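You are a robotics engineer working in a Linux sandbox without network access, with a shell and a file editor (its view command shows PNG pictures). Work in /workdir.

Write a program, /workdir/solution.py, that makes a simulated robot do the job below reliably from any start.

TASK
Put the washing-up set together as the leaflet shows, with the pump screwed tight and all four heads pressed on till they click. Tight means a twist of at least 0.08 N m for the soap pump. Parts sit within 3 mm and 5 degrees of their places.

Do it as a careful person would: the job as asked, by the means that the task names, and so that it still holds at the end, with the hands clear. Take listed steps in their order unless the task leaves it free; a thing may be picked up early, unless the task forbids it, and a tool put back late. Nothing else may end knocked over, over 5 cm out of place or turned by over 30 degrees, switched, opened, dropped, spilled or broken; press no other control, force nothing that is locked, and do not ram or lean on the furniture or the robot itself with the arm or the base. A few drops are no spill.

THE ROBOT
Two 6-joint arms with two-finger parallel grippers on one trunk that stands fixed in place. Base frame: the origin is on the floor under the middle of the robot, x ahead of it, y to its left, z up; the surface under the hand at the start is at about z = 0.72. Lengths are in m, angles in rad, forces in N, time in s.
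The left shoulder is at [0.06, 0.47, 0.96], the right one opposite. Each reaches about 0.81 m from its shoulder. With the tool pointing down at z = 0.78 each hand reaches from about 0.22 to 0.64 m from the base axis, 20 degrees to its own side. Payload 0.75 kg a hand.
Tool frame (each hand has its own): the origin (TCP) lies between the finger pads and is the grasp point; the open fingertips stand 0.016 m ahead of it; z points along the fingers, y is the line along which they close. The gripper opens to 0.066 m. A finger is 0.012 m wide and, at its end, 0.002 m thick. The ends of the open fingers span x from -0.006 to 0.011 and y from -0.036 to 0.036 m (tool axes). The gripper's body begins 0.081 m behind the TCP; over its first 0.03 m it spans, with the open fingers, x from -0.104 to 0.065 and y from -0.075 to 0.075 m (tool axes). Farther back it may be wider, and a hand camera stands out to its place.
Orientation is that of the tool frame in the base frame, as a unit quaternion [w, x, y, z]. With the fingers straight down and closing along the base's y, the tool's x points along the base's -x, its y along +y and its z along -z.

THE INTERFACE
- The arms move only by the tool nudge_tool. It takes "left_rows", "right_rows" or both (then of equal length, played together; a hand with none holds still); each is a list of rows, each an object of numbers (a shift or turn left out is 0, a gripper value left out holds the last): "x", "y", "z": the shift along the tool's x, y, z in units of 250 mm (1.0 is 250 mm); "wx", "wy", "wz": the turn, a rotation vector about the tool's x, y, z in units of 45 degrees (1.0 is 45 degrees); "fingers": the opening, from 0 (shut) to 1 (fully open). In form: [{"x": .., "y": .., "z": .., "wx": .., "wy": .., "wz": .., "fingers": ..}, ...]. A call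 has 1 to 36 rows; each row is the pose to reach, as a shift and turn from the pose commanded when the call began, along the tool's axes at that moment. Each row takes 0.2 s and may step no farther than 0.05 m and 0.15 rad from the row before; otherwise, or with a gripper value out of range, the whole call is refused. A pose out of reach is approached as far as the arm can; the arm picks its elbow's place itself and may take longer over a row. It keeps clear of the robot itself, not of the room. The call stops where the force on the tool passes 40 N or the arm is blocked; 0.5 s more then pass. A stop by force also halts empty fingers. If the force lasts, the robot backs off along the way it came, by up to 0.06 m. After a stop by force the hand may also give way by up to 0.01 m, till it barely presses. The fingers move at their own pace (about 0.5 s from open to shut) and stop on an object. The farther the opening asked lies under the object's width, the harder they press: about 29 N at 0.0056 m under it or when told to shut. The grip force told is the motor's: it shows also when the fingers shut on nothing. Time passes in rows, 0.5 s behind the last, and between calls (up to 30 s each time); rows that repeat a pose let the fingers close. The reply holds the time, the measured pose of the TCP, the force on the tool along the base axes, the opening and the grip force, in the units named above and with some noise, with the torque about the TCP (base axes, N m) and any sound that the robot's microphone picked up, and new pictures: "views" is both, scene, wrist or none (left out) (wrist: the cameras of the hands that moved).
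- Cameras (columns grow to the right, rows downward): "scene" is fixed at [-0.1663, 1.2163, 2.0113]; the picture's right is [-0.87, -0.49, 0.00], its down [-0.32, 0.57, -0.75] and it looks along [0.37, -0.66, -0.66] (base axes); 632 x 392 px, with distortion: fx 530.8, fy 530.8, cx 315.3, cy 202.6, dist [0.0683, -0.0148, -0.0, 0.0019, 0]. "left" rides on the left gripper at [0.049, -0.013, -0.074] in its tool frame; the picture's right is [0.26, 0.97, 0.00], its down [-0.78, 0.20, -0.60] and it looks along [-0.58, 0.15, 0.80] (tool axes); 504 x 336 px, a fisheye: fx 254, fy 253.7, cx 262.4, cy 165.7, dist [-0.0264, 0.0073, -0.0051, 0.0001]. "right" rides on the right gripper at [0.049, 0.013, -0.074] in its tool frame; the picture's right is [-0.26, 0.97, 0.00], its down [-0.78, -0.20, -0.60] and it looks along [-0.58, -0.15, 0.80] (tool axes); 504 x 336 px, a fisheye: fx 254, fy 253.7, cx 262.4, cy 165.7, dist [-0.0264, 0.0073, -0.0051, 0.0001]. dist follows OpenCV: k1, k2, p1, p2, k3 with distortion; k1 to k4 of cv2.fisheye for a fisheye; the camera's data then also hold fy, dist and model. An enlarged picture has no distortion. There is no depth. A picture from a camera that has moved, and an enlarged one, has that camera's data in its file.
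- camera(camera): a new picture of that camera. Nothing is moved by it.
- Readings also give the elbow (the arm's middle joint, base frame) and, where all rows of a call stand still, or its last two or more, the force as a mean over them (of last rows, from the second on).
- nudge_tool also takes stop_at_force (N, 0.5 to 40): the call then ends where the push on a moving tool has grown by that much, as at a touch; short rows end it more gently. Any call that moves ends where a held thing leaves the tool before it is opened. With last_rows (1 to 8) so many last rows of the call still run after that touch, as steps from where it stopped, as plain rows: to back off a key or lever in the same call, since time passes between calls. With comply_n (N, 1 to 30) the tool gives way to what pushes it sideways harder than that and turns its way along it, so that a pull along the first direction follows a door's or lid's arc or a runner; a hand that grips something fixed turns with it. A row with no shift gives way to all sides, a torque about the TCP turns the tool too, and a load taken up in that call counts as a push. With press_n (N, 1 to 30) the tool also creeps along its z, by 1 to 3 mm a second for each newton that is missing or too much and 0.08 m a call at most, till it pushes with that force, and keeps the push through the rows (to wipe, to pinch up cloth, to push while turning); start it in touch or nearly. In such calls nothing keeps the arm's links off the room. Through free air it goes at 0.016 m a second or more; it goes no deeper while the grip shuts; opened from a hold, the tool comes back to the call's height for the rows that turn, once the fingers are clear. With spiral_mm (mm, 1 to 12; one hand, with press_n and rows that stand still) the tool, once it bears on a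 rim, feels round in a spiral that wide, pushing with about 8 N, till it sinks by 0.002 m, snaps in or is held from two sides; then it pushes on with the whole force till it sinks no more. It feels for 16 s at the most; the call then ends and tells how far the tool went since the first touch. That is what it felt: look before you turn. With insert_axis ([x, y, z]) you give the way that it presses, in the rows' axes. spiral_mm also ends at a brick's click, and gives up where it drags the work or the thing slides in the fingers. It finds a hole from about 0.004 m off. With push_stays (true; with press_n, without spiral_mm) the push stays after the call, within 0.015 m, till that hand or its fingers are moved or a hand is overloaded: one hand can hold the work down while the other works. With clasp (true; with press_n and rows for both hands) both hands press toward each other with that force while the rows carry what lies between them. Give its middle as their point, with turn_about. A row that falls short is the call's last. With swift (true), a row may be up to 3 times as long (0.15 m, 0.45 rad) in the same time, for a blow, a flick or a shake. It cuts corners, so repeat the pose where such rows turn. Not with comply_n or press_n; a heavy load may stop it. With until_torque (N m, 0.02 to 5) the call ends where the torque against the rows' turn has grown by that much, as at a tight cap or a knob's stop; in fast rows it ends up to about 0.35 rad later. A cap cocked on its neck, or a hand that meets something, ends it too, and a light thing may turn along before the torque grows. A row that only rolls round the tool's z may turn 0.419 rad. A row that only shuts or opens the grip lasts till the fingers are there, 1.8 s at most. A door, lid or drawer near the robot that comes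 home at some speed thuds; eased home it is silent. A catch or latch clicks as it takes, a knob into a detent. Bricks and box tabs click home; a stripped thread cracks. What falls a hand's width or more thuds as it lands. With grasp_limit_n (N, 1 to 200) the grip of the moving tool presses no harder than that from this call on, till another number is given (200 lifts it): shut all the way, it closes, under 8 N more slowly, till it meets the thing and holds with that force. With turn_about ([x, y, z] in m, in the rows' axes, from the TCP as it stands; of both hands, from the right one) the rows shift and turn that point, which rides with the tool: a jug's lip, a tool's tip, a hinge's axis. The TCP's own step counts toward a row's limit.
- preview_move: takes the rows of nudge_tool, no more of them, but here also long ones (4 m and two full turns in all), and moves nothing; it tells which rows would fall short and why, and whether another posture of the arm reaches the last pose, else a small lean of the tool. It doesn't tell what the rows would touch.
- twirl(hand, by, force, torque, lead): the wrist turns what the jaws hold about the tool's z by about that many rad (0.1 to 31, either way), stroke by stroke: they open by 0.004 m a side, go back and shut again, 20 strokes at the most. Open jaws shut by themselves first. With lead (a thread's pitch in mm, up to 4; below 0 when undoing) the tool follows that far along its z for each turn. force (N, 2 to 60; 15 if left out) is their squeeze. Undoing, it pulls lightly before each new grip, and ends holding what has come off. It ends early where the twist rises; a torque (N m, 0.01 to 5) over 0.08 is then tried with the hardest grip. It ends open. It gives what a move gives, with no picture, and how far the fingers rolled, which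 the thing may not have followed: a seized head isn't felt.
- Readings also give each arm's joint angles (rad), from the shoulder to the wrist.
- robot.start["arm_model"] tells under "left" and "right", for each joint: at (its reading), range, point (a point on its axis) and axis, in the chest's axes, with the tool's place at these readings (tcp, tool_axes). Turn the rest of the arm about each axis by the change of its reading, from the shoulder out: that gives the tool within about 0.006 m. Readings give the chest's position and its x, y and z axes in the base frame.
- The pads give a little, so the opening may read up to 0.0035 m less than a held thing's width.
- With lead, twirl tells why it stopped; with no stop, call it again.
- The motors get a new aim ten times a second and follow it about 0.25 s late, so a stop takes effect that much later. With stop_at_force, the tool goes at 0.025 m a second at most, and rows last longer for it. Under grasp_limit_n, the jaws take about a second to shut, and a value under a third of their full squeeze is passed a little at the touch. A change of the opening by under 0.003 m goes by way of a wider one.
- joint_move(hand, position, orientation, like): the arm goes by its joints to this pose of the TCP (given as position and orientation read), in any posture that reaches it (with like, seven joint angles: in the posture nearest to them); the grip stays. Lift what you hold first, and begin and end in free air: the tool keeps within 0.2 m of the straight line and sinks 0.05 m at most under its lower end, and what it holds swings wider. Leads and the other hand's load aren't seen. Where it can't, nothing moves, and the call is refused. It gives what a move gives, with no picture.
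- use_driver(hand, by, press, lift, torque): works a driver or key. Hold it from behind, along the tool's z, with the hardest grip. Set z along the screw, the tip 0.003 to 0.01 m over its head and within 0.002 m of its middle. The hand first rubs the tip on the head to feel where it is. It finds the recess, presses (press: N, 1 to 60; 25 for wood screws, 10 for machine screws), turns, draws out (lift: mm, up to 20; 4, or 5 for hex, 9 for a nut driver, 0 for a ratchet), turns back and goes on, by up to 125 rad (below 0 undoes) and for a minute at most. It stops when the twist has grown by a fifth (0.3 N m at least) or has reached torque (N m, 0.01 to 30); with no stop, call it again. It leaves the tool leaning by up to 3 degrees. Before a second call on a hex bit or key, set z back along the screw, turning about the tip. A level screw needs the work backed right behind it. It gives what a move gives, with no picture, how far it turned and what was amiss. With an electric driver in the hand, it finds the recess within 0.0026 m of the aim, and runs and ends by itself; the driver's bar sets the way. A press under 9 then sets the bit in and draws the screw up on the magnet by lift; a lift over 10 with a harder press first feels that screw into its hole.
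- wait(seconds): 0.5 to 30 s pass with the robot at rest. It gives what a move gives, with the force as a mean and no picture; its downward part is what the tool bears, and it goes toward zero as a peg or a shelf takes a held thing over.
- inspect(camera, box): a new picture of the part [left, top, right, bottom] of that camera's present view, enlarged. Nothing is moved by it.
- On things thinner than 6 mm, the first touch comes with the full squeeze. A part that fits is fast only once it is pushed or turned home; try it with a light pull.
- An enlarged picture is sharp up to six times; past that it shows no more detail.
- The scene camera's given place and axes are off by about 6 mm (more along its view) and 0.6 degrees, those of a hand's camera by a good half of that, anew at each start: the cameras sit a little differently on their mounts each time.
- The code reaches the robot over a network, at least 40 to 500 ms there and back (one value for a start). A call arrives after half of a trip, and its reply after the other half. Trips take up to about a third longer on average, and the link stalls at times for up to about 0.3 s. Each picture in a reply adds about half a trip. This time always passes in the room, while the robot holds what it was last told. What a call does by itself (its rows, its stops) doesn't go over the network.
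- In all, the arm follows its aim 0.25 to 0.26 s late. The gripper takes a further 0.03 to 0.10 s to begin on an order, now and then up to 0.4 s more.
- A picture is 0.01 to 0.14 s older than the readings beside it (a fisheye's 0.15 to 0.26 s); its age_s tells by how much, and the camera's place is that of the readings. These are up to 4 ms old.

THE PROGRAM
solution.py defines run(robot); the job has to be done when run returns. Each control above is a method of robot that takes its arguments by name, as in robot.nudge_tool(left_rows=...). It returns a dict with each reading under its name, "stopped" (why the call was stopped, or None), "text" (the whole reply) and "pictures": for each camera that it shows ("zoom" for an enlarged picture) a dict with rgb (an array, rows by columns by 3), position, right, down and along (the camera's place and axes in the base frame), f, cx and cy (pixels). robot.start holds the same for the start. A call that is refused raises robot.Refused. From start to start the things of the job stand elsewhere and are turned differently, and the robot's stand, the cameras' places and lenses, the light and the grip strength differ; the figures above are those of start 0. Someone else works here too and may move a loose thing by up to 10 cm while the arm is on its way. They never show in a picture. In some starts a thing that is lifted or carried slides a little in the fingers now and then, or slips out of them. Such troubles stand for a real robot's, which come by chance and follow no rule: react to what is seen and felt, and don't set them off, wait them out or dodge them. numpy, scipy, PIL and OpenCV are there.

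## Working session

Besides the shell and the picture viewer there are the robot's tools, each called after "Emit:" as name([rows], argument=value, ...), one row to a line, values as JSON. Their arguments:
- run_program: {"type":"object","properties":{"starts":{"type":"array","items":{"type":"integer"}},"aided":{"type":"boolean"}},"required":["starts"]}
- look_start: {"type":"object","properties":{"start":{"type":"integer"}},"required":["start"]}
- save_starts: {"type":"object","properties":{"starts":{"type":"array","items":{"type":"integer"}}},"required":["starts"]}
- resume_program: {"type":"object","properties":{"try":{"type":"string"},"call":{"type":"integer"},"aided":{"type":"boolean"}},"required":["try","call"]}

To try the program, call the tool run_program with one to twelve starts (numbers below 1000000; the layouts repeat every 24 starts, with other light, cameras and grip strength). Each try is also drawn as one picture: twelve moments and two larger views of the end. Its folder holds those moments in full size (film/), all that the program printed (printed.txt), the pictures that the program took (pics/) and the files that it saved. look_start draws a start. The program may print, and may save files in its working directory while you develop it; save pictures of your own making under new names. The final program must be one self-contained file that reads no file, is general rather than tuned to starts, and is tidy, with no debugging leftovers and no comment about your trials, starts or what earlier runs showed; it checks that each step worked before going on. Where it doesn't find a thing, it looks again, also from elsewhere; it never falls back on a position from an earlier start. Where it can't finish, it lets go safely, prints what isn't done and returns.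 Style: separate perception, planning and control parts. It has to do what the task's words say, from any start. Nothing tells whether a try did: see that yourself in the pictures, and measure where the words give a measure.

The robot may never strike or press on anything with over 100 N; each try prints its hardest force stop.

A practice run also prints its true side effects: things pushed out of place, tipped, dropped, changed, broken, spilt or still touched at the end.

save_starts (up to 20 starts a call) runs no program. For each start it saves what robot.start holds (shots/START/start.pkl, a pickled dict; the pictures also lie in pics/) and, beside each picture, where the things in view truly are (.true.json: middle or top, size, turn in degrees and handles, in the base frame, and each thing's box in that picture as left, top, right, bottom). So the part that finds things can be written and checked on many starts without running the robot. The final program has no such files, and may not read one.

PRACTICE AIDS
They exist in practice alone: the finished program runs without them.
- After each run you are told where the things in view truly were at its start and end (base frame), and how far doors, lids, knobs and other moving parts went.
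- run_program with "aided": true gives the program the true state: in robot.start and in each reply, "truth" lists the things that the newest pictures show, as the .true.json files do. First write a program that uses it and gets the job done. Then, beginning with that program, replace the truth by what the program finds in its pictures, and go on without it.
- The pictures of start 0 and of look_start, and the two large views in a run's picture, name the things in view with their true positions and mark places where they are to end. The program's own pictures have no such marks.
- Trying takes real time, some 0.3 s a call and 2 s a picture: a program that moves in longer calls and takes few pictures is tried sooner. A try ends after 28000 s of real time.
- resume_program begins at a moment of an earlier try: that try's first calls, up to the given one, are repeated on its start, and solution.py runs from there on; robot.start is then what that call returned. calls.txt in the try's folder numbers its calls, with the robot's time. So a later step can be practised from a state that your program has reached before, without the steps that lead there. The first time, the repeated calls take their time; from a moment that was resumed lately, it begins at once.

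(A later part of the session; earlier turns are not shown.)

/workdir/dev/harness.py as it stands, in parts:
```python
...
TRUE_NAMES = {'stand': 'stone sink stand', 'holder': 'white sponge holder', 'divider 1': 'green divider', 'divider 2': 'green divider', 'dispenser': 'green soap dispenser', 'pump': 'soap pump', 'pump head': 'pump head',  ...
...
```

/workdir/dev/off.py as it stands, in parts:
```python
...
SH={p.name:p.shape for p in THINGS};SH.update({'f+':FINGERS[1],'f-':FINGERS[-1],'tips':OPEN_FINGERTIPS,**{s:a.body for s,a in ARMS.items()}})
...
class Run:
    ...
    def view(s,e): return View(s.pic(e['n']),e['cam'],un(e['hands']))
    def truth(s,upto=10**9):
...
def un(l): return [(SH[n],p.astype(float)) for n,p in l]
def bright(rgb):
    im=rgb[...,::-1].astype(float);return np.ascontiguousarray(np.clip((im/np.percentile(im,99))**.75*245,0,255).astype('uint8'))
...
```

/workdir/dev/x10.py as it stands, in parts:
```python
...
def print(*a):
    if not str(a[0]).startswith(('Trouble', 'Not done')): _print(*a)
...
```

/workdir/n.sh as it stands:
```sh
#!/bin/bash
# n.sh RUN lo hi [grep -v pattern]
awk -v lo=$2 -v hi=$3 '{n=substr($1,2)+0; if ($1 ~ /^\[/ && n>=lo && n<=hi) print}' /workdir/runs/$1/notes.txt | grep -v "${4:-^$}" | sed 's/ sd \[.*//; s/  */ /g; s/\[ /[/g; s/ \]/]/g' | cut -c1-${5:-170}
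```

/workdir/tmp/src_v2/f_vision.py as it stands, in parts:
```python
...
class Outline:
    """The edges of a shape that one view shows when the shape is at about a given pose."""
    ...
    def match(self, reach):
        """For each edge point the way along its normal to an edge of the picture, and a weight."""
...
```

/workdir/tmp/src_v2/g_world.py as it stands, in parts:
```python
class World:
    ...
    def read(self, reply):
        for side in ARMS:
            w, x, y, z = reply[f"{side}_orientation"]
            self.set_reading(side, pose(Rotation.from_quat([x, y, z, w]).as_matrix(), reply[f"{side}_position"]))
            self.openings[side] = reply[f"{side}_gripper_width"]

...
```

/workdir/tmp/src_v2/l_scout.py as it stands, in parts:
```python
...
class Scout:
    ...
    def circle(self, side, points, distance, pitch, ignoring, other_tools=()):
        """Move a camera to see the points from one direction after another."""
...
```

```bash
cd /workdir && cat dev/g2.py dev/off.py dev/hooks.py; sed -n 200,288p src/f_vision.py; cat src/b_shape.py | sed -n 60,128p
```

```text
exec(open('/workdir/dev/off.py').read())
ims=[]
for a in sys.argv[3:]:
    rn,ns=a.split(':');R=Run(rn)
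    for n in ns.split(','): ims.append(shot(R,int(n)))
sc=float(sys.argv[2]);c=int(sys.argv[1])
ims=[cv2.resize(i,(int(504*sc),int(504*sc)),interpolation=cv2.INTER_AREA) for i in ims]
while len(ims)%c: ims.append(ims[0]*0)
cv2.imwrite('/workdir/tmp/a.png',np.vstack([np.hstack(ims[k:k+c]) for k in range(0,len(ims),c)]))
"""offline helpers: load a try, rebuild views, draw overlays"""
import sys,pickle,glob,json,os
os.environ['OPENBLAS_NUM_THREADS']='1'
exec(''.join(open(f).read() for f in sorted(glob.glob('/workdir/src/*.py')))+open('/workdir/dev/harness.py').read())
sys.path.insert(0,'/workdir/tmp');from mont import mont;from plot import plot
SH={p.name:p.shape for p in THINGS};SH.update({'f+':FINGERS[1],'f-':FINGERS[-1],'tips':OPEN_FINGERTIPS,**{s:a.body for s,a in ARMS.items()}})
PART={p.name:p for p in THINGS}
class Run:
    def __init__(s,name):
        s.dir='/workdir/runs/'+name;L=pickle.load(open(s.dir+'/log.pkl','rb'));s.L=L
        s.calls={e[1]:e[2:] for e in L if e[0]=='call'};s.fits=[e[1] for e in L if e[0]=='fit']
        s.shots=[n for n,c in s.calls.items() if c[0]=='inspect']
        s.files=dict(zip(s.shots[::-1],sorted(glob.glob(s.dir+'/pics/*_zoom.png'),key=lambda f:-int(os.path.basename(f).split('_')[0]))))
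    def pic(s,n):
        p=dict(s.calls[n][2]['pictures']['zoom']);p['rgb']=cv2.imread(s.files[n])[...,::-1].copy();return p
    def view(s,e): return View(s.pic(e['n']),e['cam'],un(e['hands']))
    def truth(s,upto=10**9):
        T={}
        for n,c in s.calls.items():
            if n>upto: break
            seen={}
            for t in c[2].get('truth') or []: seen.setdefault(t['name'],[]).append(t)
            for k,v in seen.items():
                if len(v)>=len(T.get(k,[])):T[k]=v
        return T
def un(l): return [(SH[n],p.astype(float)) for n,p in l]
def bright(rgb):
    im=rgb[...,::-1].astype(float);return np.ascontiguousarray(np.clip((im/np.percentile(im,99))**.75*245,0,255).astype('uint8'))
def draw(v,items,text='',sc=1,blockers=()):
    im=cv2.resize(bright(v.rgb),None,fx=sc,fy=sc,interpolation=cv2.INTER_CUBIC)
    for sh,P,*col in items:
        o=Outline(v,sh,P,[b for b in blockers if b[0] is not sh])
        if not len(o.index): continue
        d,w=o.match(3)
        for p,ww in zip(o.pixels,w): cv2.circle(im,tuple((((p+.5)*sc-.5)*16).round().astype(int)),14,col[0] if col else (0,0,255) if ww<.3 else (255,0,0),-1,cv2.LINE_AA,4)
    cv2.putText(im,text,(3,20),0,.7,(0,0,0),4);cv2.putText(im,text,(3,20),0,.7,(0,255,255),2)
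    return im
def shot(R,n,sc=1):
    F=[e for e in R.fits if e['n']==n]
    if not F:
        return draw(View(R.pic(n),np.eye(4),[]),[],str(n),sc)
    v=R.view(F[0])
    return draw(v,[(SH[e['shape']],v.pose@inverse(e['cam'])@e['pose']) for e in F],f"{n}{F[0]['side'][0]} "+' '.join(f"{e['q']:.2f}" for e in F),sc,un(F[-1]['blockers']))
class Replay:
    """world + eyes fed from a log; goto(n) gives the view of call n"""
    def __init__(s,R):
        s.R=R;s.start=copy.deepcopy(R.calls[0][2])
        for p in s.start['pictures'].values(): p['rgb']=np.zeros((336,504,3),np.uint8)
        s.w=World(s.start);s.e=Eyes(s,s.w)
        globals()['REC']=s;s.n=0;s.truth=R.truth()
    def inspect(s,**k): return {'pictures':{'zoom':s.R.pic(s.n)}}
    def goto(s,n):
        s.n=n;k=max(i for i,c in s.R.calls.items() if i<n and 'left_position' in c[2]);s.w.read(s.R.calls[k][2])
        s.side=s.R.calls[n][1]['camera'];return s.e.shoot(s.side,(0,0,1,1))
def fitdims(build,p,free,obs,reaches=(6,5,4,3,3,3),prior=1.):
    "obs: [view, pose, guess, cov, blockers]"
    p=dict(p);p0=np.array([p[k] for k in free])
    for reach in reaches:
        sh=build(**p);dX=[]
        for k in free:
            s2=build(**{**p,k:p[k]+1e-4});dd,j=cKDTree(s2.edge_points).query(sh.edge_points);dX.append((s2.edge_points[j]-sh.edge_points)/1e-4*(dd<2e-5)[:,None])
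        H=np.eye(len(free))/prior**2;g=-H@(np.array([p[k] for k in free])-p0);rs=[]
        for o in obs:
            v,P,G,C,B=o;ol=Outline(v,sh,P,B);S=np.linalg.inv(C)
            if ol.lengths.sum()<30: continue
            for it in range(3):
                ol.put(P);d,w=ol.match(reach);J=np.einsum('ij,ijk->ik',ol.normals,ol.flow);q=(w*ol.lengths).sum()/ol.lengths.sum();w=w*ol.lengths/20
                A=np.linalg.inv(J.T@(J*w[:,None])+S);b=J.T@(w*d)-S@twist_between(G,P)
                if it<2: P=moved(P,A@b)
            o[1]=P;rs.append((np.sqrt((w*d*d).sum()/w.sum()),q))
            K=np.stack([(J[:,:3]*(x[ol.index]@P[:3,:3].T)).sum(1) for x in dX],1);Bm=K.T@(J*w[:,None])
            H=H+K.T@(K*w[:,None])-Bm@A@Bm.T;g+=K.T@(w*d)-Bm@A@b
        for k,x in zip(free,np.linalg.solve(H,g)):p[k]+=x
    print(' '.join(f'{k}={p[k]:.2f}({s:.2f})' for k,s in zip(free,np.sqrt(np.diag(np.linalg.inv(H))))),np.mean(rs,0),len(rs))
    return p
def dfl(f):
    import inspect;return {k:v.default for k,v in inspect.signature(f).parameters.items()}
def runs(pat): return sorted((os.path.basename(d) for d in glob.glob('/workdir/runs/'+pat)),key=lambda d:(d[:3],int(d.split('start')[1])))
def state(run,tag,k=0):
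    R=run if isinstance(run,Run) else Run(run);st=[e[2] for e in R.L if e[0]=='state' and e[1]==tag][k]
    start=copy.deepcopy(R.calls[0][2]);last=[e for e in R.L if e[0]=='call' and e[1]<=st['n'] and 'left_position' in e[4]][-1][4]
    start.update({k:v for k,v in last.items() if k!='pictures'});w=World(start)
    w.belief.nodes={k:Node(**v) for k,v in st['nodes'].items()};w.belief.covariance=st['cov']
    w.known={PART[k] for k in st['known']};w.held={s:PART[k] for s,k in st['held'].items()};w.joints=st['joints'];w.st=st
    return w
def hook(cls, name, after=None, before=None):
    f = getattr(cls, name)
    def g(self, *a, **k):
        if before: before(self, *a, **k)
        r = f(self, *a, **k)
        if after: after(self, r, *a, **k)
        return r
    setattr(cls, name, g)
def desc(st):
    if not st.side: return 'none'
    T = st.at @ st.grasp.hold; p = apply(st.grasp.hold, PINCH_POINT) / MM
    return f"{st.cost:.1f} {st.side[0]} p{p.round().astype(int)} a{angle_between(st.grasp.hold[:3,2],-UP)/DEG:.0f} t{angle_between(T[:3,2],-UP)/DEG:.0f}"
def pdesc(P): return 'None' if P is None else f"{(P[:3,3]/MM).round().astype(int)} tilt {angle_between(P[:3,2],UP)/DEG:.0f} yaw {yaw_of(P)/DEG:.0f}"
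def terr(part, P):
    l = REC.truth.get(TRUE_NAMES[part.name])
    if not l or P is None: return ''
    c = apply(P, part.shape.corners); c = (c.min(0) + c.max(0)) / 2
    t = min(l, key=lambda t: norm(c - t['centre']))
    return f"true-err {((c - t['centre'])/MM).round()} tilt {t.get('tilt')} yaw {t.get('yaw')}"
hook(Finder, 'find', lambda s, r, part, *a, **k: (note('FIND', part.name, len(s.views), r[1], pdesc(r[0]), terr(part, r[0])), LOG.append(('find', REC.n, part.name, r, [(v.n, v.pose, named(v.hands)) for v in s.views], named(s.world.shapes())))))
hook(Eyes, 'shoot', lambda s, r, *a: setattr(r, 'n', REC.n))
hook(Finder, 'find_board', lambda s, r, part: note('FIND', part.name, r[1], pdesc(r[0])))
hook(GraspPlanner, 'picking', lambda s, r, *a, **k: note('PLAN', s.part.name, 'exact' if s.exact else 'aside', desc(r)))
hook(Hands, 'hand_over', before=lambda s, g, st: note('HANDOVER', desc(st)))
hook(Motion, 'grip', lambda s, r, side, o, *a, **k: note(' grip', side, o / MM, '->', s.world.openings[side] / MM, s.reply[side + '_grasp_force']))
hook(Motion, 'line', lambda s, r, side, goal, *a, **k: note('   line', side[0], 'miss', s.miss(side, goal, PINCH_POINT) / MM, (twist_between(s.world.tool(side), goal)[3:] / DEG).round(1), 'z', s.world.tool(side)[2, 3] / MM, 'F', s.reply[side + '_wrist_force']))
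hook(Motion, 'advance', lambda s, r, t, to, step: note(' lower to' if r else ' CAUGHT to', to / MM, 'h', s.height(t) / MM, 'lat', s.miss(t.side, t.at(s.height(t)), t.point) / MM))
def mis(w, seat):
    at = w.pose(seat.part); g = seat.part.nearest_like(w.seated_pose(seat), at); R = w.pose(STAND)[:3, :3]
    return ((w.middle(seat.part) - apply(g, seat.part.shape.middle)) @ R / MM).round(1), (twist_between(g, at)[3:] @ R / DEG).round(1)
def save_state(job, tag):
    w = job.world
    st = dict(n=REC.n, nodes={k: vars(v) for k, v in w.belief.nodes.items()}, cov=w.belief.covariance, known=[p.name for p in w.known], held={s: p.name for s, p in w.held.items()},
              servos={s: vars(v) for s, v in job.motion.servos.items()}, offsets=job.eyes.offsets, grasps={s: vars(g) for s, g in job.hands.grasps.items()}, joints=dict(w.joints))
    LOG.append(('state', tag, copy.deepcopy(st))); note('STATE', tag, 'cpu', round(time.process_time()), 'real', round(time.time() - T0))
def restore(robot, run, tag):
    L = pickle.load(open(f'/workdir/runs/{run}/log.pkl', 'rb')); st = [e[2] for e in L if e[0] == 'state' and tag in (e[1], e[2]['n'])][0]
    robot.start = dict(robot.start); robot.start['pictures'] = {k: dict(p, rgb=np.zeros((336, 504, 3), np.uint8)) for k, p in L[0][4]['pictures'].items()}
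    LOG[:] = [L[0]]
    last = [e for e in L if e[0] == 'call' and e[1] <= st['n'] and 'left_position' in e[4]][-1][4]
    robot.start.update({k: v for k, v in last.items() if k != 'pictures'})
    job = Job(robot); w = job.world
    w.belief.nodes = {k: Node(**v) for k, v in st['nodes'].items()}; w.belief.covariance = st['cov']; P = {p.name: p for p in THINGS}
    w.known = {P[k] for k in st['known']}; w.held = {s: P[k] for s, k in st['held'].items()}; job.eyes.offsets = st['offsets']; w.joints = st['joints']
    for s, v in st['servos'].items(): vars(job.motion.servos[s]).update(v)
    job.hands.grasps = {s: Grasp(**g) for s, g in st['grasps'].items()}; robot.n = st['n']
    return job
hook(Job, 'verify', lambda s, r, seat: note('FITTED', seat.part.name, *mis(s.world, seat)))
hook(Job, 'tighten', lambda s, r, seat: note('TIGHT', *mis(s.world, seat), *mis(s.world, LEAFLET[3])), lambda s, seat: save_state(s, 'tighten'))
hook(Job, 'complete', before=lambda s, seat: save_state(s, seat.part.name))
hook(Job, 'bring_stand_near', before=lambda s: save_state(s, 'stand'))
hook(Motion, 'swing', lambda s, r, side, q: note('   swing', q[5], 'lag', wrap(q - s.world.joints[side])[5] * ARMS[side].sign / DEG, 'M', s.reply[side + '_moment'][2], s.world.tool(side)[:3, 3] / MM, s.reply[side + '_wrist_force']))
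hook(Fitter, '_press', lambda s, r, *a: note('PRESSED'))
hook(Trouble, '__init__', lambda s, r, *a: note('TROUBLE', *a))
_plan_route = plan_route
def plan_route(*a):
    t = time.process_time(); r = _plan_route(*a); t = time.process_time() - t
    if r is None or t > 1 or len(r) > 40: note('ROUTE', a[2], None if r is None else len(r), t)
    return r
_plan_view = plan_view
def plan_view(world, relief, side, points, *a):
    r = _plan_view(world, relief, side, points, *a)
    if r is None: note('VIEW none')
    elif world.held:
        t = points.mean(axis=0); d = t - (r @ world.mount(side))[:3, 3]
        note('  view', side[0], 'head', round(wrap(np.arctan2(d[1], d[0]) - heading_from(side, t)) / DEG), 'pitch', round(angle_between(d, -UP) / DEG), 'd', norm(d), 'room', round(room_between_arms(world, side, r) / MM), ARMS[side].solve(r))
    return r
hook(Scout, 'check', lambda s, r, seat: note('CHECK', seat.part.name, r, *mis(s.world, seat)))
hook(Fitter, 'adjust', before=lambda s, side, seat: note('ADJUST', seat.part.name))
hook(Screwer, '_stroke', lambda s, r, *a: note('STROKE', *r))
hook(Hands, 'drag', lambda s, r, part, d: note('DRAGGED', [(t['centre'], t.get('tilt')) for t in REC.truth.get(TRUE_NAMES[part.name], [])]), lambda s, part, d: note('DRAG', part.name, d.side, d.cost, d.way / MM, angle_between(d.touch[:3, 2], -UP) / DEG, [(t['centre'], t.get('tilt')) for t in REC.truth.get(TRUE_NAMES[part.name], [])]))
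    quality: float = 0.0                # the share of the expected edges that the pictures show
    twist: np.ndarray = None            # from the guess to where the pictures alone put it
    information: np.ndarray = None
    surprise: float = 0.0               # squared distance from the guess, in deviations
    length: float = 0.0                 # of the expected edges, in all the views


class Matcher:
    """Fits a shape to one or more views, starting from a guess with a covariance."""

    INDEPENDENT = 14        # an outline counts as no more than this many measurements

    def __init__(self, views, shape, guess, covariance, blockers=()):
        self.views, self.shape, self.blockers = views, shape, list(blockers)
        self.guess, self.covariance = guess, covariance + spread(0.02, 0.01)
        self.stiffness = np.linalg.inv(self.covariance)
        self.random = np.random.default_rng(0)

    def outlines(self, at):
        found = (Outline(view, self.shape, at, self.blockers) for view in self.views)
        return [outline for outline in found if outline.lengths.sum() > 25]

    def fit(self):
        outlines = self.outlines(self.guess)
        if not outlines:
            return Fit(self.guess)
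        fits = [self.refine(moved(self.guess, twist)) for twist in self._search(outlines)]
        return max(fits, key=lambda fit: fit.quality - 0.003 * fit.surprise)

    def _draw(self, covariance, count):
        return self.random.standard_normal((count, 6)) @ np.linalg.cholesky(covariance).T

    def _search(self, outlines):
        """A few distinct promising twists, from a swarm that narrows as the edges sharpen."""
        flow = np.concatenate([outline.flow for outline in outlines]).reshape(-1, 6)
        metric = flow.T @ flow / len(flow)
        unsure = np.sqrt(np.trace(metric @ self.covariance))
        swarm = np.vstack([np.zeros(6), self._draw(2 * self.covariance, 800)])
        for width in [w for w in (12, 6, 6, 3) if w < unsure / 1.5] + [3, 1.5, 1.5]:
            score = np.mean([outline.score(swarm, width) for outline in outlines], axis=0)
            score -= 0.003 * np.sum(swarm @ self.stiffness * swarm, axis=1)
            leaders = self._distinct(swarm[np.argsort(-score)[:200]], metric, width, 12)
            step = np.linalg.inv(3 * self.stiffness + metric / (0.6 * width) ** 2)
            swarm = np.repeat(leaders, 50, axis=0)
            swarm = np.vstack([leaders, swarm + self._draw(step, len(swarm))])
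        return self._distinct(np.vstack([leaders[:1], np.zeros(6), leaders]), metric, 3, 3)

    @staticmethod
    def _distinct(twists, metric, apart, count):
        chosen = []
        while len(twists) and len(chosen) < count:
            chosen.append(twists[0])
            away = twists - twists[0]
            twists = twists[np.sum(away @ metric * away, axis=1) > apart ** 2]
        return np.array(chosen)

    def refine(self, at):
        for reaches in ((7, 5, 5), (4, 3, 3)):
            outlines = self.outlines(at)
            if not outlines:
                return Fit(self.guess)
            for reach in reaches:
                information, pull, quality = self._equations(outlines, at, reach)
                away = twist_between(self.guess, at)
                at = moved(at, np.linalg.solve(information + self.stiffness, pull - self.stiffness @ away))
        twist = away + np.linalg.solve(information + 1e-4 * self.stiffness, pull)
        away = twist_between(self.guess, at)
        return Fit(at, quality, twist, self._tempered(information, at), away @ self.stiffness @ away,
                   sum(outline.lengths.sum() / outline.scale for outline in outlines))

    def _equations(self, outlines, at, reach):
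        information, pull, found, expected = np.zeros((6, 6)), np.zeros(6), 0.0, 0.0
        for outline in outlines:
            outline.put(at)
            way, weight = outline.match(reach)
            weight, length = weight * outline.lengths, outline.lengths.sum()
            found, expected = found + weight.sum(), expected + length
            variance = 0.4 ** 2 + (0.15 * MM * outline.scale) ** 2
            weight *= min(1 / 20, self.INDEPENDENT / length) / variance
            rows = np.einsum("ij,ijk->ik", outline.normals, outline.flow)
            information += rows.T @ (rows * weight[:, None])
            pull += rows.T @ (weight * way)
        return information, pull, found / expected

    def _tempered(self, information, at):
        """Apparent size tells little about distance, as the model's size is a little off."""
        sight = apply(at, self.shape.middle) - self.views[0].eye
        along = np.r_[sight * 0.3 * MM / self.shape.radius, np.zeros(3)]
        return np.linalg.solve(np.eye(6) + information @ np.outer(along, along), information)
            else:
                rings.append(item)
                bands.append(colour)
        rings = np.array(rings)
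        rings = rings[:, norm(rings - np.roll(rings, -1, axis=1), axis=2).max(axis=0) > 1e-5]
        ends = np.broadcast_to(rings[[0, -1]].mean(axis=1, keepdims=True), (2,) + rings.shape[1:])
        rings = np.concatenate([ends[:1], rings, ends[1:]])
        count = rings.shape[1]
        for level, band in enumerate(bands + [colour]):
            low, high = rings[level], rings[level + 1]
            for k in range(count):
                here, after = len(quads), (k + 1) % count
                quads.append((low[k], low[after], high[after], high[k]))
                colours.append(band)
                edges.append((low[after], high[after], here, here - k + after))
                if level:
                    edges.append((low[k], low[after], here, here - count))

    def _sample_edges(self, edges, spacing):
        start, end, one, other = map(np.array, zip(*edges))
        length = norm(end - start, axis=1)
        bend = np.sum(self.normals[one] * self.normals[other], axis=1)
        marked = (bend < self.CREASE) | (self.colours[one] != self.colours[other])
        keep = np.flatnonzero((length > 5e-5) & (marked | (np.abs(bend) < 0.9999)))
        counts = np.maximum(1, np.round(length[keep] / spacing + 0.01)).astype(int)
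        index = np.repeat(keep, counts)
        along = np.concatenate([(np.arange(n) + 0.5) / n for n in counts])[:, None]
        self.edge_points = start[index] * (1 - along) + end[index] * along
        self.edge_steps = (end - start)[index] / np.repeat(counts, counts)[:, None]
        self.edge_normals = np.stack([self.normals[one[index]], self.normals[other[index]]])
        self.edge_colours = np.stack([self.colours[one[index]], self.colours[other[index]]])
        self.edge_marked = marked[index]
        self.edge_sharp = ~np.isin(self.edge_colours, ("bristle", "cut")).any(axis=0)

    def edges_facing(self, eye):
        """Indices of the edge points on outlines and creases as seen from eye."""
        front = np.sum(self.edge_normals * (eye - self.edge_points), axis=2) > 0
        return np.flatnonzero((front[0] != front[1]) | (self.edge_marked & front[0]))

    def hides(self, eye, points, slack=0.4 * MM):
        """Which of the points lie behind this surface as seen from eye."""
        hidden = np.zeros(len(points), bool)
        rays = points - eye
        near = norm(np.cross(unit(rays), self.middle - eye), axis=1) < self.radius
        if not near.any():
            return hidden
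        height = np.sum(self.normals * (eye - self.quads[:, 0]), axis=1)
        front = height > 0
        quads = (self.quads[front] - eye).astype(np.float32)
        rays = rays[near].astype(np.float32)
        inside = rays @ self.normals[front].T.astype(np.float32) < -(height[front] + slack)
        for k in range(4):
            side = np.cross(quads[:, k], quads[:, (k + 1) % 4] - quads[:, k])
            inside &= rays @ side.T <= 0
        hidden[near] = inside.any(axis=1)
        return hidden

    def scatter(self, count):
        """Points spread over the surface, with their normals and colours."""
        share = (np.arange(count) + 0.5) / count * self.areas.sum()
        index = np.searchsorted(np.cumsum(self.areas), share)
        s, t = ((np.arange(count)[:, None] * [0.7548776662, 0.5698402910]) % 1).T[..., None]
        q = self.quads[index]
        points = (q[:, 0] * (1 - s) + q[:, 1] * s) * (1 - t) + (q[:, 3] * (1 - s) + q[:, 2] * s) * t
        return points, self.normals[index], self.colours[index]

    @cached_property
    def spots(self):
        return self.scatter(400)
```

```bash
cd /workdir && ./n.sh 053_start100 1095 1135 '' 170 | head -70
```

```text
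[1095] see r purple handle q 0.89 sur 0.29 d [0.14 -0.22 -0.15 -0.03 -0.03 0.12]
[1095] see r purple head q 0.79 sur 2.05 d [0.15 0.27 -0.2 -0.11 0.04 -2.12]
[1095] FITTED purple head [0.2 0. 0.2] [-0. 0.1 0.]
[1098] see r holder q 0.69 sur 2.73 d [2.36 2.01 -9.15 -1.78 3.05 -0.16]
[1098] see r dispenser q 0.61 sur 1.93 d [-0.85 -0.55 0.85 0.13 -0.35 -0.67]
[1100] see r holder q 0.61 sur 1.87 d [-1. -2.47 7.32 -0.49 -4.03 1.59]
[1100] see r dispenser q 0.89 sur 2.61 d [0.19 -0.61 0.17 0.02 0.32 -0.12]
[1100] CHECK dispenser 2 [-0.7 0.9 -0.5] [-0.2 0. -1.3]
[1103] see l holder q 0.7 sur 2.0 d [-1.2 0.95 -0.68 3.39 0.87 -1.33]
[1103] see l blue block q 0.93 sur 2.47 d [0.19 0.88 0.92 -0.31 0.1 -0.67]
[1105] see l holder q 0.62 sur 3.89 d [0.28 1.19 1.11 -0.23 0.07 -0.08]
[1105] see l blue block q 0.84 sur 22.68 d [0.95 2.12 0.33 1.47 -0.59 0.4]
[1105] CHECK blue block 2 [2.6 0.7 -0.3] [-0.1 -0.9 0.]
[1107] see l holder q 0.59 sur 3.39 d [-0.39 -0.22 0.14 -0.07 0.03 -0.04]
[1107] see l blue block q 0.9 sur 1.15 d [0.05 -0.12 -0.15 0.18 -0.08 0.04]
[1109] see l holder q 0.68 sur 2.93 d [-0.02 -0.91 -0.12 -0.09 0.07 0.08]
[1109] see l blue block q 0.9 sur 1.67 d [-0.04 0.15 0.03 -0.03 -0.03 -0.13]
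[1109] CHECK blue block 2 [2.5 0.7 -0.4] [-0.1 -1.1 -0.]
[1109] PLAN blue block exact 4.0 l p[0 0 72] a60 t57
[1111] see l blue block q 0.92 sur 0.98 d [-0.09 -0.03 -0.14 -0.08 -0.08 -0.15]
[1112] line l miss [-0.03 0.53 -0.76] [-0.2 -0.2 0.1] z 828.84 F [-6.9, 4.8, 3.4]
[1112] lower to 29.45 h 29.48 lat [-0.01 0.56 -0.74]
[1113] line l miss [-1.62 -0.65 -0.42] [-0.1 0. -0.5] z 821.5 F [1.8, 0.1, 3.6]
[1114] line l miss [1.06 -0.75 0.97] [0.1 0.3 0.1] z 813.85 F [-7.5, 5.7, 3.9]
[1115] line l miss [0.22 1.02 -0.46] [-0. -0.2 -0.1] z 812.63 F [-7.1, 6.3, 4.6]
[1115] lower to 0.0 h -0.59 lat [-0.03 0.59 -0.77]
[1116] see l blue block q 0.94 sur 0.26 d [0.12 -0.28 -0.01 -0.07 -0.03 -0.1]
[1117] grip left 0.0 -> 44.8 33.2
[1118] see l blue block q 0.92 sur 3.26 d [-1.01 -3.34 -0.17 -2.49 0.73 0.49]
[1118] ADJUST blue block
[1119] line l miss [-0.13 -0.04 1.44] [0. -0.3 -0.1] z 814.51 F [0.2, 0.1, -7.1]
[1120] see l blue block q 0.95 sur 0.38 d [0.07 -0.39 0.08 -0.36 -0.03 0.18]
[1120] view r head 59 pitch 55 d 0.22 room 35 [0.66 0.98 0.82 0.72 1.54 -1.14]
[1122] see r holder q 0.61 sur 4.86 d [-1.33 -0.64 0.11 -1.17 0.33 -0.42]
[1122] see r blue block q 0.96 sur 0.21 d [-0.41 -0.17 0.27 -0.07 0.25 -0.12]
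[1122] view r head -76 pitch 15 d 0.28 room 30 [1.09 0.76 0.75 0.08 1.49 1.57]
[1124] see r holder q 0.64 sur 15.63 d [2.5 -1.69 0.94 -0.3 -0.4 0.21]
[1124] see r blue block q 0.88 sur 5.56 d [0.68 1.57 0.05 1.44 -0.64 0.03]
[1124] lower to 8.0 h 5.36 lat [-2.46 -1.31 -0.02]
[1125] see l blue block q 0.93 sur 1.85 d [-0.33 -1.11 -0.33 -0.82 0.22 0.06]
[1126] see r holder q 0.63 sur 23.99 d [-1.06 0.67 0.08 0.01 0.11 0.11]
[1126] see r blue block q 0.87 sur 3.24 d [0.58 0.93 -0.05 0.69 -0.48 0.2]
[1127] line l miss [-1.75 0.97 -1.81] [-0.2 0.7 -0.1] z 817.59 F [-3.1, 2.3, 2.7]
[1128] line l miss [0.59 -0.76 -0.61] [0.1 -0.1 0.3] z 814.27 F [0.0, 0.1, 3.3]
[1128] lower to 4.0 h 2.39 lat [0.74 -0.65 0.]
[1129] line l miss [1.03 -0.72 1.3] [-0.1 -0.5 -0.2] z 813.07 F [6.2, -4.3, -2.8]
[1130] line l miss [1.62 0.07 0.54] [-0.2 -0.3 -0.1] z 813.87 F [2.1, -1.2, -6.5]
[1131] line l miss [1.42 0.37 0.13] [0. -0. 0.] z 814.27 F [2.3, -1.0, -4.1]
[1132] line l miss [0.61 0.79 -0.69] [0.2 0.1 0.] z 815.07 F [-3.8, 1.3, 0.3]
[1133] line l miss [-0.4 0.29 -0.59] [0.2 0.1 -0.1] z 815.37 F [-4.4, 1.9, 1.3]
[1134] line l miss [-0.08 0.18 -0.61] [0.1 -0. -0.] z 815.67 F [-6.8, 4.2, 3.0]
[1135] grip left 54.0 -> 54.0 0.0
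```

```bash
cd /workdir && cat > tmp/t1.py <<'E'
exec(open('/workdir/dev/off.py').read())
R=Run('053_start100')
last=None
for n,c in R.calls.items():
    T=R.truth(n) if c[2].get('truth') else None
    if T and n>500 and c[0]=='inspect':
        k=[(t['centre'],t.get('yaw'),t.get('tilt')) for nm in (TRUE_NAMES['holder'],TRUE_NAMES['blue block'],TRUE_NAMES['pink block']) for t in T[nm]]
        if k!=last: print(n,k)
        last=k
ims=[]
for n in (1103,1105,1107,1109,1124,1126):
    F=[e for e in R.fits if e['n']==n]
    v=R.view(F[0]);im=cv2.resize(bright(v.rgb),None,fx=1.3,fy=1.3,interpolation=cv2.INTER_CUBIC)
    for e in F:
        v=R.view(e);o=Outline(v,SH[e['shape']],e['pose'],un(e['blockers']));d,w=o.match(3)
        for p,ww in list(zip(o.pixels,w))[::2]: cv2.circle(im,tuple((((p+.5)*1.3-.5)*16).round().astype(int)),12,(0,0,255) if ww<.3 else ((255,0,0) if e['shape']=='holder' else (0,160,0)),-1,cv2.LINE_AA,4)
    ims.append(cv2.resize(im,(640,640)))
cv2.imwrite('tmp/a.png',np.vstack([np.hstack(ims[:3]),np.hstack(ims[3:])]))
E
python tmp/t1.py | tail -30; grep -n "BLOCKS\|def block\|def holder\|def divider" -A6 src/c_parts.py | sed -n 1,110p
```

```text
506 [([0.327, 0.014, 0.763], 60.0, 0), ([0.312, 0.294, 0.762], -41.0, 0), ([0.392, -0.274, 0.762], 0.0, 0)]
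535 [([0.327, 0.013, 0.763], 60.0, 0), ([0.312, 0.294, 0.762], -41.0, 0), ([0.392, -0.274, 0.762], 0.0, 0)]
715 [([0.327, 0.013, 0.763], 60.0, 0), ([0.312, 0.295, 0.802], -41.0, 0), ([0.392, -0.274, 0.762], 0.0, 0)]
716 [([0.327, 0.013, 0.763], 60.0, 0), ([0.313, 0.295, 0.802], -41.0, 0), ([0.392, -0.274, 0.762], 0.0, 0)]
719 [([0.327, 0.013, 0.763], 60.0, 0), ([0.351, 0.057, 0.874], -120.0, 1), ([0.392, -0.274, 0.762], 0.0, 0)]
724 [([0.327, 0.013, 0.763], 60.0, 0), ([0.352, 0.056, 0.874], -120.0, 1), ([0.392, -0.274, 0.762], 0.0, 0)]
738 [([0.327, 0.013, 0.763], 60.0, 0), ([0.35, 0.056, 0.786], -120.0, 1), ([0.392, -0.274, 0.762], 0.0, 0)]
744 [([0.327, 0.013, 0.763], 60.0, 0), ([0.35, 0.055, 0.778], -120.0, 0), ([0.392, -0.274, 0.762], 0.0, 0)]
761 [([0.327, 0.013, 0.763], 60.0, 0), ([0.35, 0.055, 0.778], -120.0, 0), ([0.391, -0.273, 0.802], 0.0, 1)]
765 [([0.327, 0.013, 0.763], 60.0, 0), ([0.35, 0.055, 0.778], -120.0, 0), ([0.332, 0.022, 0.885], 60.0, 1)]
767 [([0.327, 0.013, 0.763], 60.0, 0), ([0.35, 0.055, 0.778], -120.0, 0), ([0.332, 0.022, 0.884], 60.0, 1)]
769 [([0.327, 0.013, 0.763], 60.0, 0), ([0.35, 0.055, 0.778], -120.0, 0), ([0.332, 0.022, 0.883], 60.0, 1)]
781 [([0.327, 0.013, 0.763], 60.0, 0), ([0.35, 0.055, 0.778], -120.0, 0), ([0.33, 0.02, 0.872], 60.0, 0)]
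782 [([0.327, 0.013, 0.763], 60.0, 0), ([0.35, 0.055, 0.778], -120.0, 0), ([0.33, 0.02, 0.873], 60.0, 0)]
798 [([0.327, 0.013, 0.763], 60.0, 0), ([0.35, 0.055, 0.778], -120.0, 0), ([0.329, 0.02, 0.784], 60.0, 1)]
805 [([0.327, 0.013, 0.763], 60.0, 0), ([0.35, 0.055, 0.778], -120.0, 0), ([0.331, 0.021, 0.778], 60.0, 0)]
1118 [([0.327, 0.013, 0.763], 60.0, 0), ([0.352, 0.054, 0.779], -119.0, 0), ([0.331, 0.021, 0.778], 60.0, 0)]
1120 [([0.327, 0.013, 0.763], 60.0, 0), ([0.35, 0.054, 0.781], -119.0, 1), ([0.331, 0.021, 0.778], 60.0, 0)]
1122 [([0.327, 0.013, 0.763], 60.0, 0), ([0.351, 0.053, 0.782], -119.0, 1), ([0.331, 0.021, 0.778], 60.0, 0)]
1124 [([0.327, 0.013, 0.763], 60.0, 0), ([0.352, 0.053, 0.784], -119.0, 1), ([0.331, 0.021, 0.778], 60.0, 0)]
1126 [([0.327, 0.013, 0.763], 60.0, 0), ([0.352, 0.052, 0.784], -119.0, 1), ([0.331, 0.021, 0.778], 60.0, 0)]
1137 [([0.327, 0.013, 0.763], 60.0, 0), ([0.35, 0.051, 0.778], -120.0, 0), ([0.331, 0.021, 0.778], 60.0, 0)]
47:def holder_shape():
48-    box = ["white"] + [ring(z, 68 - d, 30 - d, 4 - d, steps=4)
49-                       for z, d in ((0, 0), (61.6, 0), (61.6, 2.5), (3.8, 2.5))]
50-    ribs = [block("white", *sorted((x + a * 2, x + a * 3.6)), *sorted((b * 27.5, b * 25.3)), 3.8, 61)
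51-            for x in SLOTS for a in (-1, 1) for b in (-1, 1)]
52-    return Shape(box, *ribs)
53-
--
55:def divider_shape():
56-    half = [(26.4, 0), (26.4, 59), (12.8, 59), (11, 78)]
57-    outline = half + [(-x, z) for x, z in reversed(half)]
58-    return Shape(["green"] + [np.array([(x, y, z) for x, z in outline]) * MM for y in (1.5, -1.5)])
59-
60-
61-def dispenser_shape():
--
198:BLOCKS = {colour: sponge_block(colour) for colour in ("blue", "pink")}
199-HANDLES = {colour: Part(f"{colour} handle", handle_shape(colour), 0, ((0, 0), (90, 0)), [
200-    Pinch(86, 18, (0, 120)), Pinch(55, 18, (0, 180), cost=0.2)], clarity=0.55) for colour in SOCKETS}
201-HEADS = {
202-    "teal": brush_head("teal", 90, [Pinch(38, 36, (0, 180)), Pinch(54, 36, (0, 180), cost=0.2)],
203-                       (2, 20), (2, 25), "bristle", (17.6, 25), (17.6, 67), (2.2, 67), "teal", (2.2, 70)),
204-    "orange": brush_head("orange", 85, [Pinch(30, 42, (0, 180))], (20, 25), (20, 31), "bristle", (23, 51)),
--
213:LOOSE = [DISPENSER, *BLOCKS.values(), *DIVIDERS, HOLDER, HANDLES["teal"], HANDLES["purple"], HEADS["purple"],
214-         HANDLES["orange"], HEADS["teal"], HEADS["orange"], PUMP_HEAD, PUMP]       # the easiest to tell apart first
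215-THINGS = [STAND, WALNUT, BEECH, *LOOSE]
216-THICKNESSES = {BEECH: BOARD_THICKNESS, WALNUT: BOARD_THICKNESS, STAND: 20 * MM}
217-
218-
219-@dataclass(eq=False)
--
247:    Seat(BLOCKS["blue"], HOLDER, (47.5, 0, 3.8), (78, 58), 2.5),
248:    Seat(BLOCKS["pink"], HOLDER, (8.5, 0, 3.8), (88, 78, 58), 2.5),
249-    *[Seat(HANDLES[colour], STAND, (*at, 20), (35,), 1.5) for colour, at in SOCKETS.items()],
250-    *[Seat(HEADS[colour], HANDLES[colour], (0, 0, 100), (11,), 1.5, joint="click", proud=5) for colour in SOCKETS]]
251-SEATS = {seat.part: seat for seat in LEAFLET}
```

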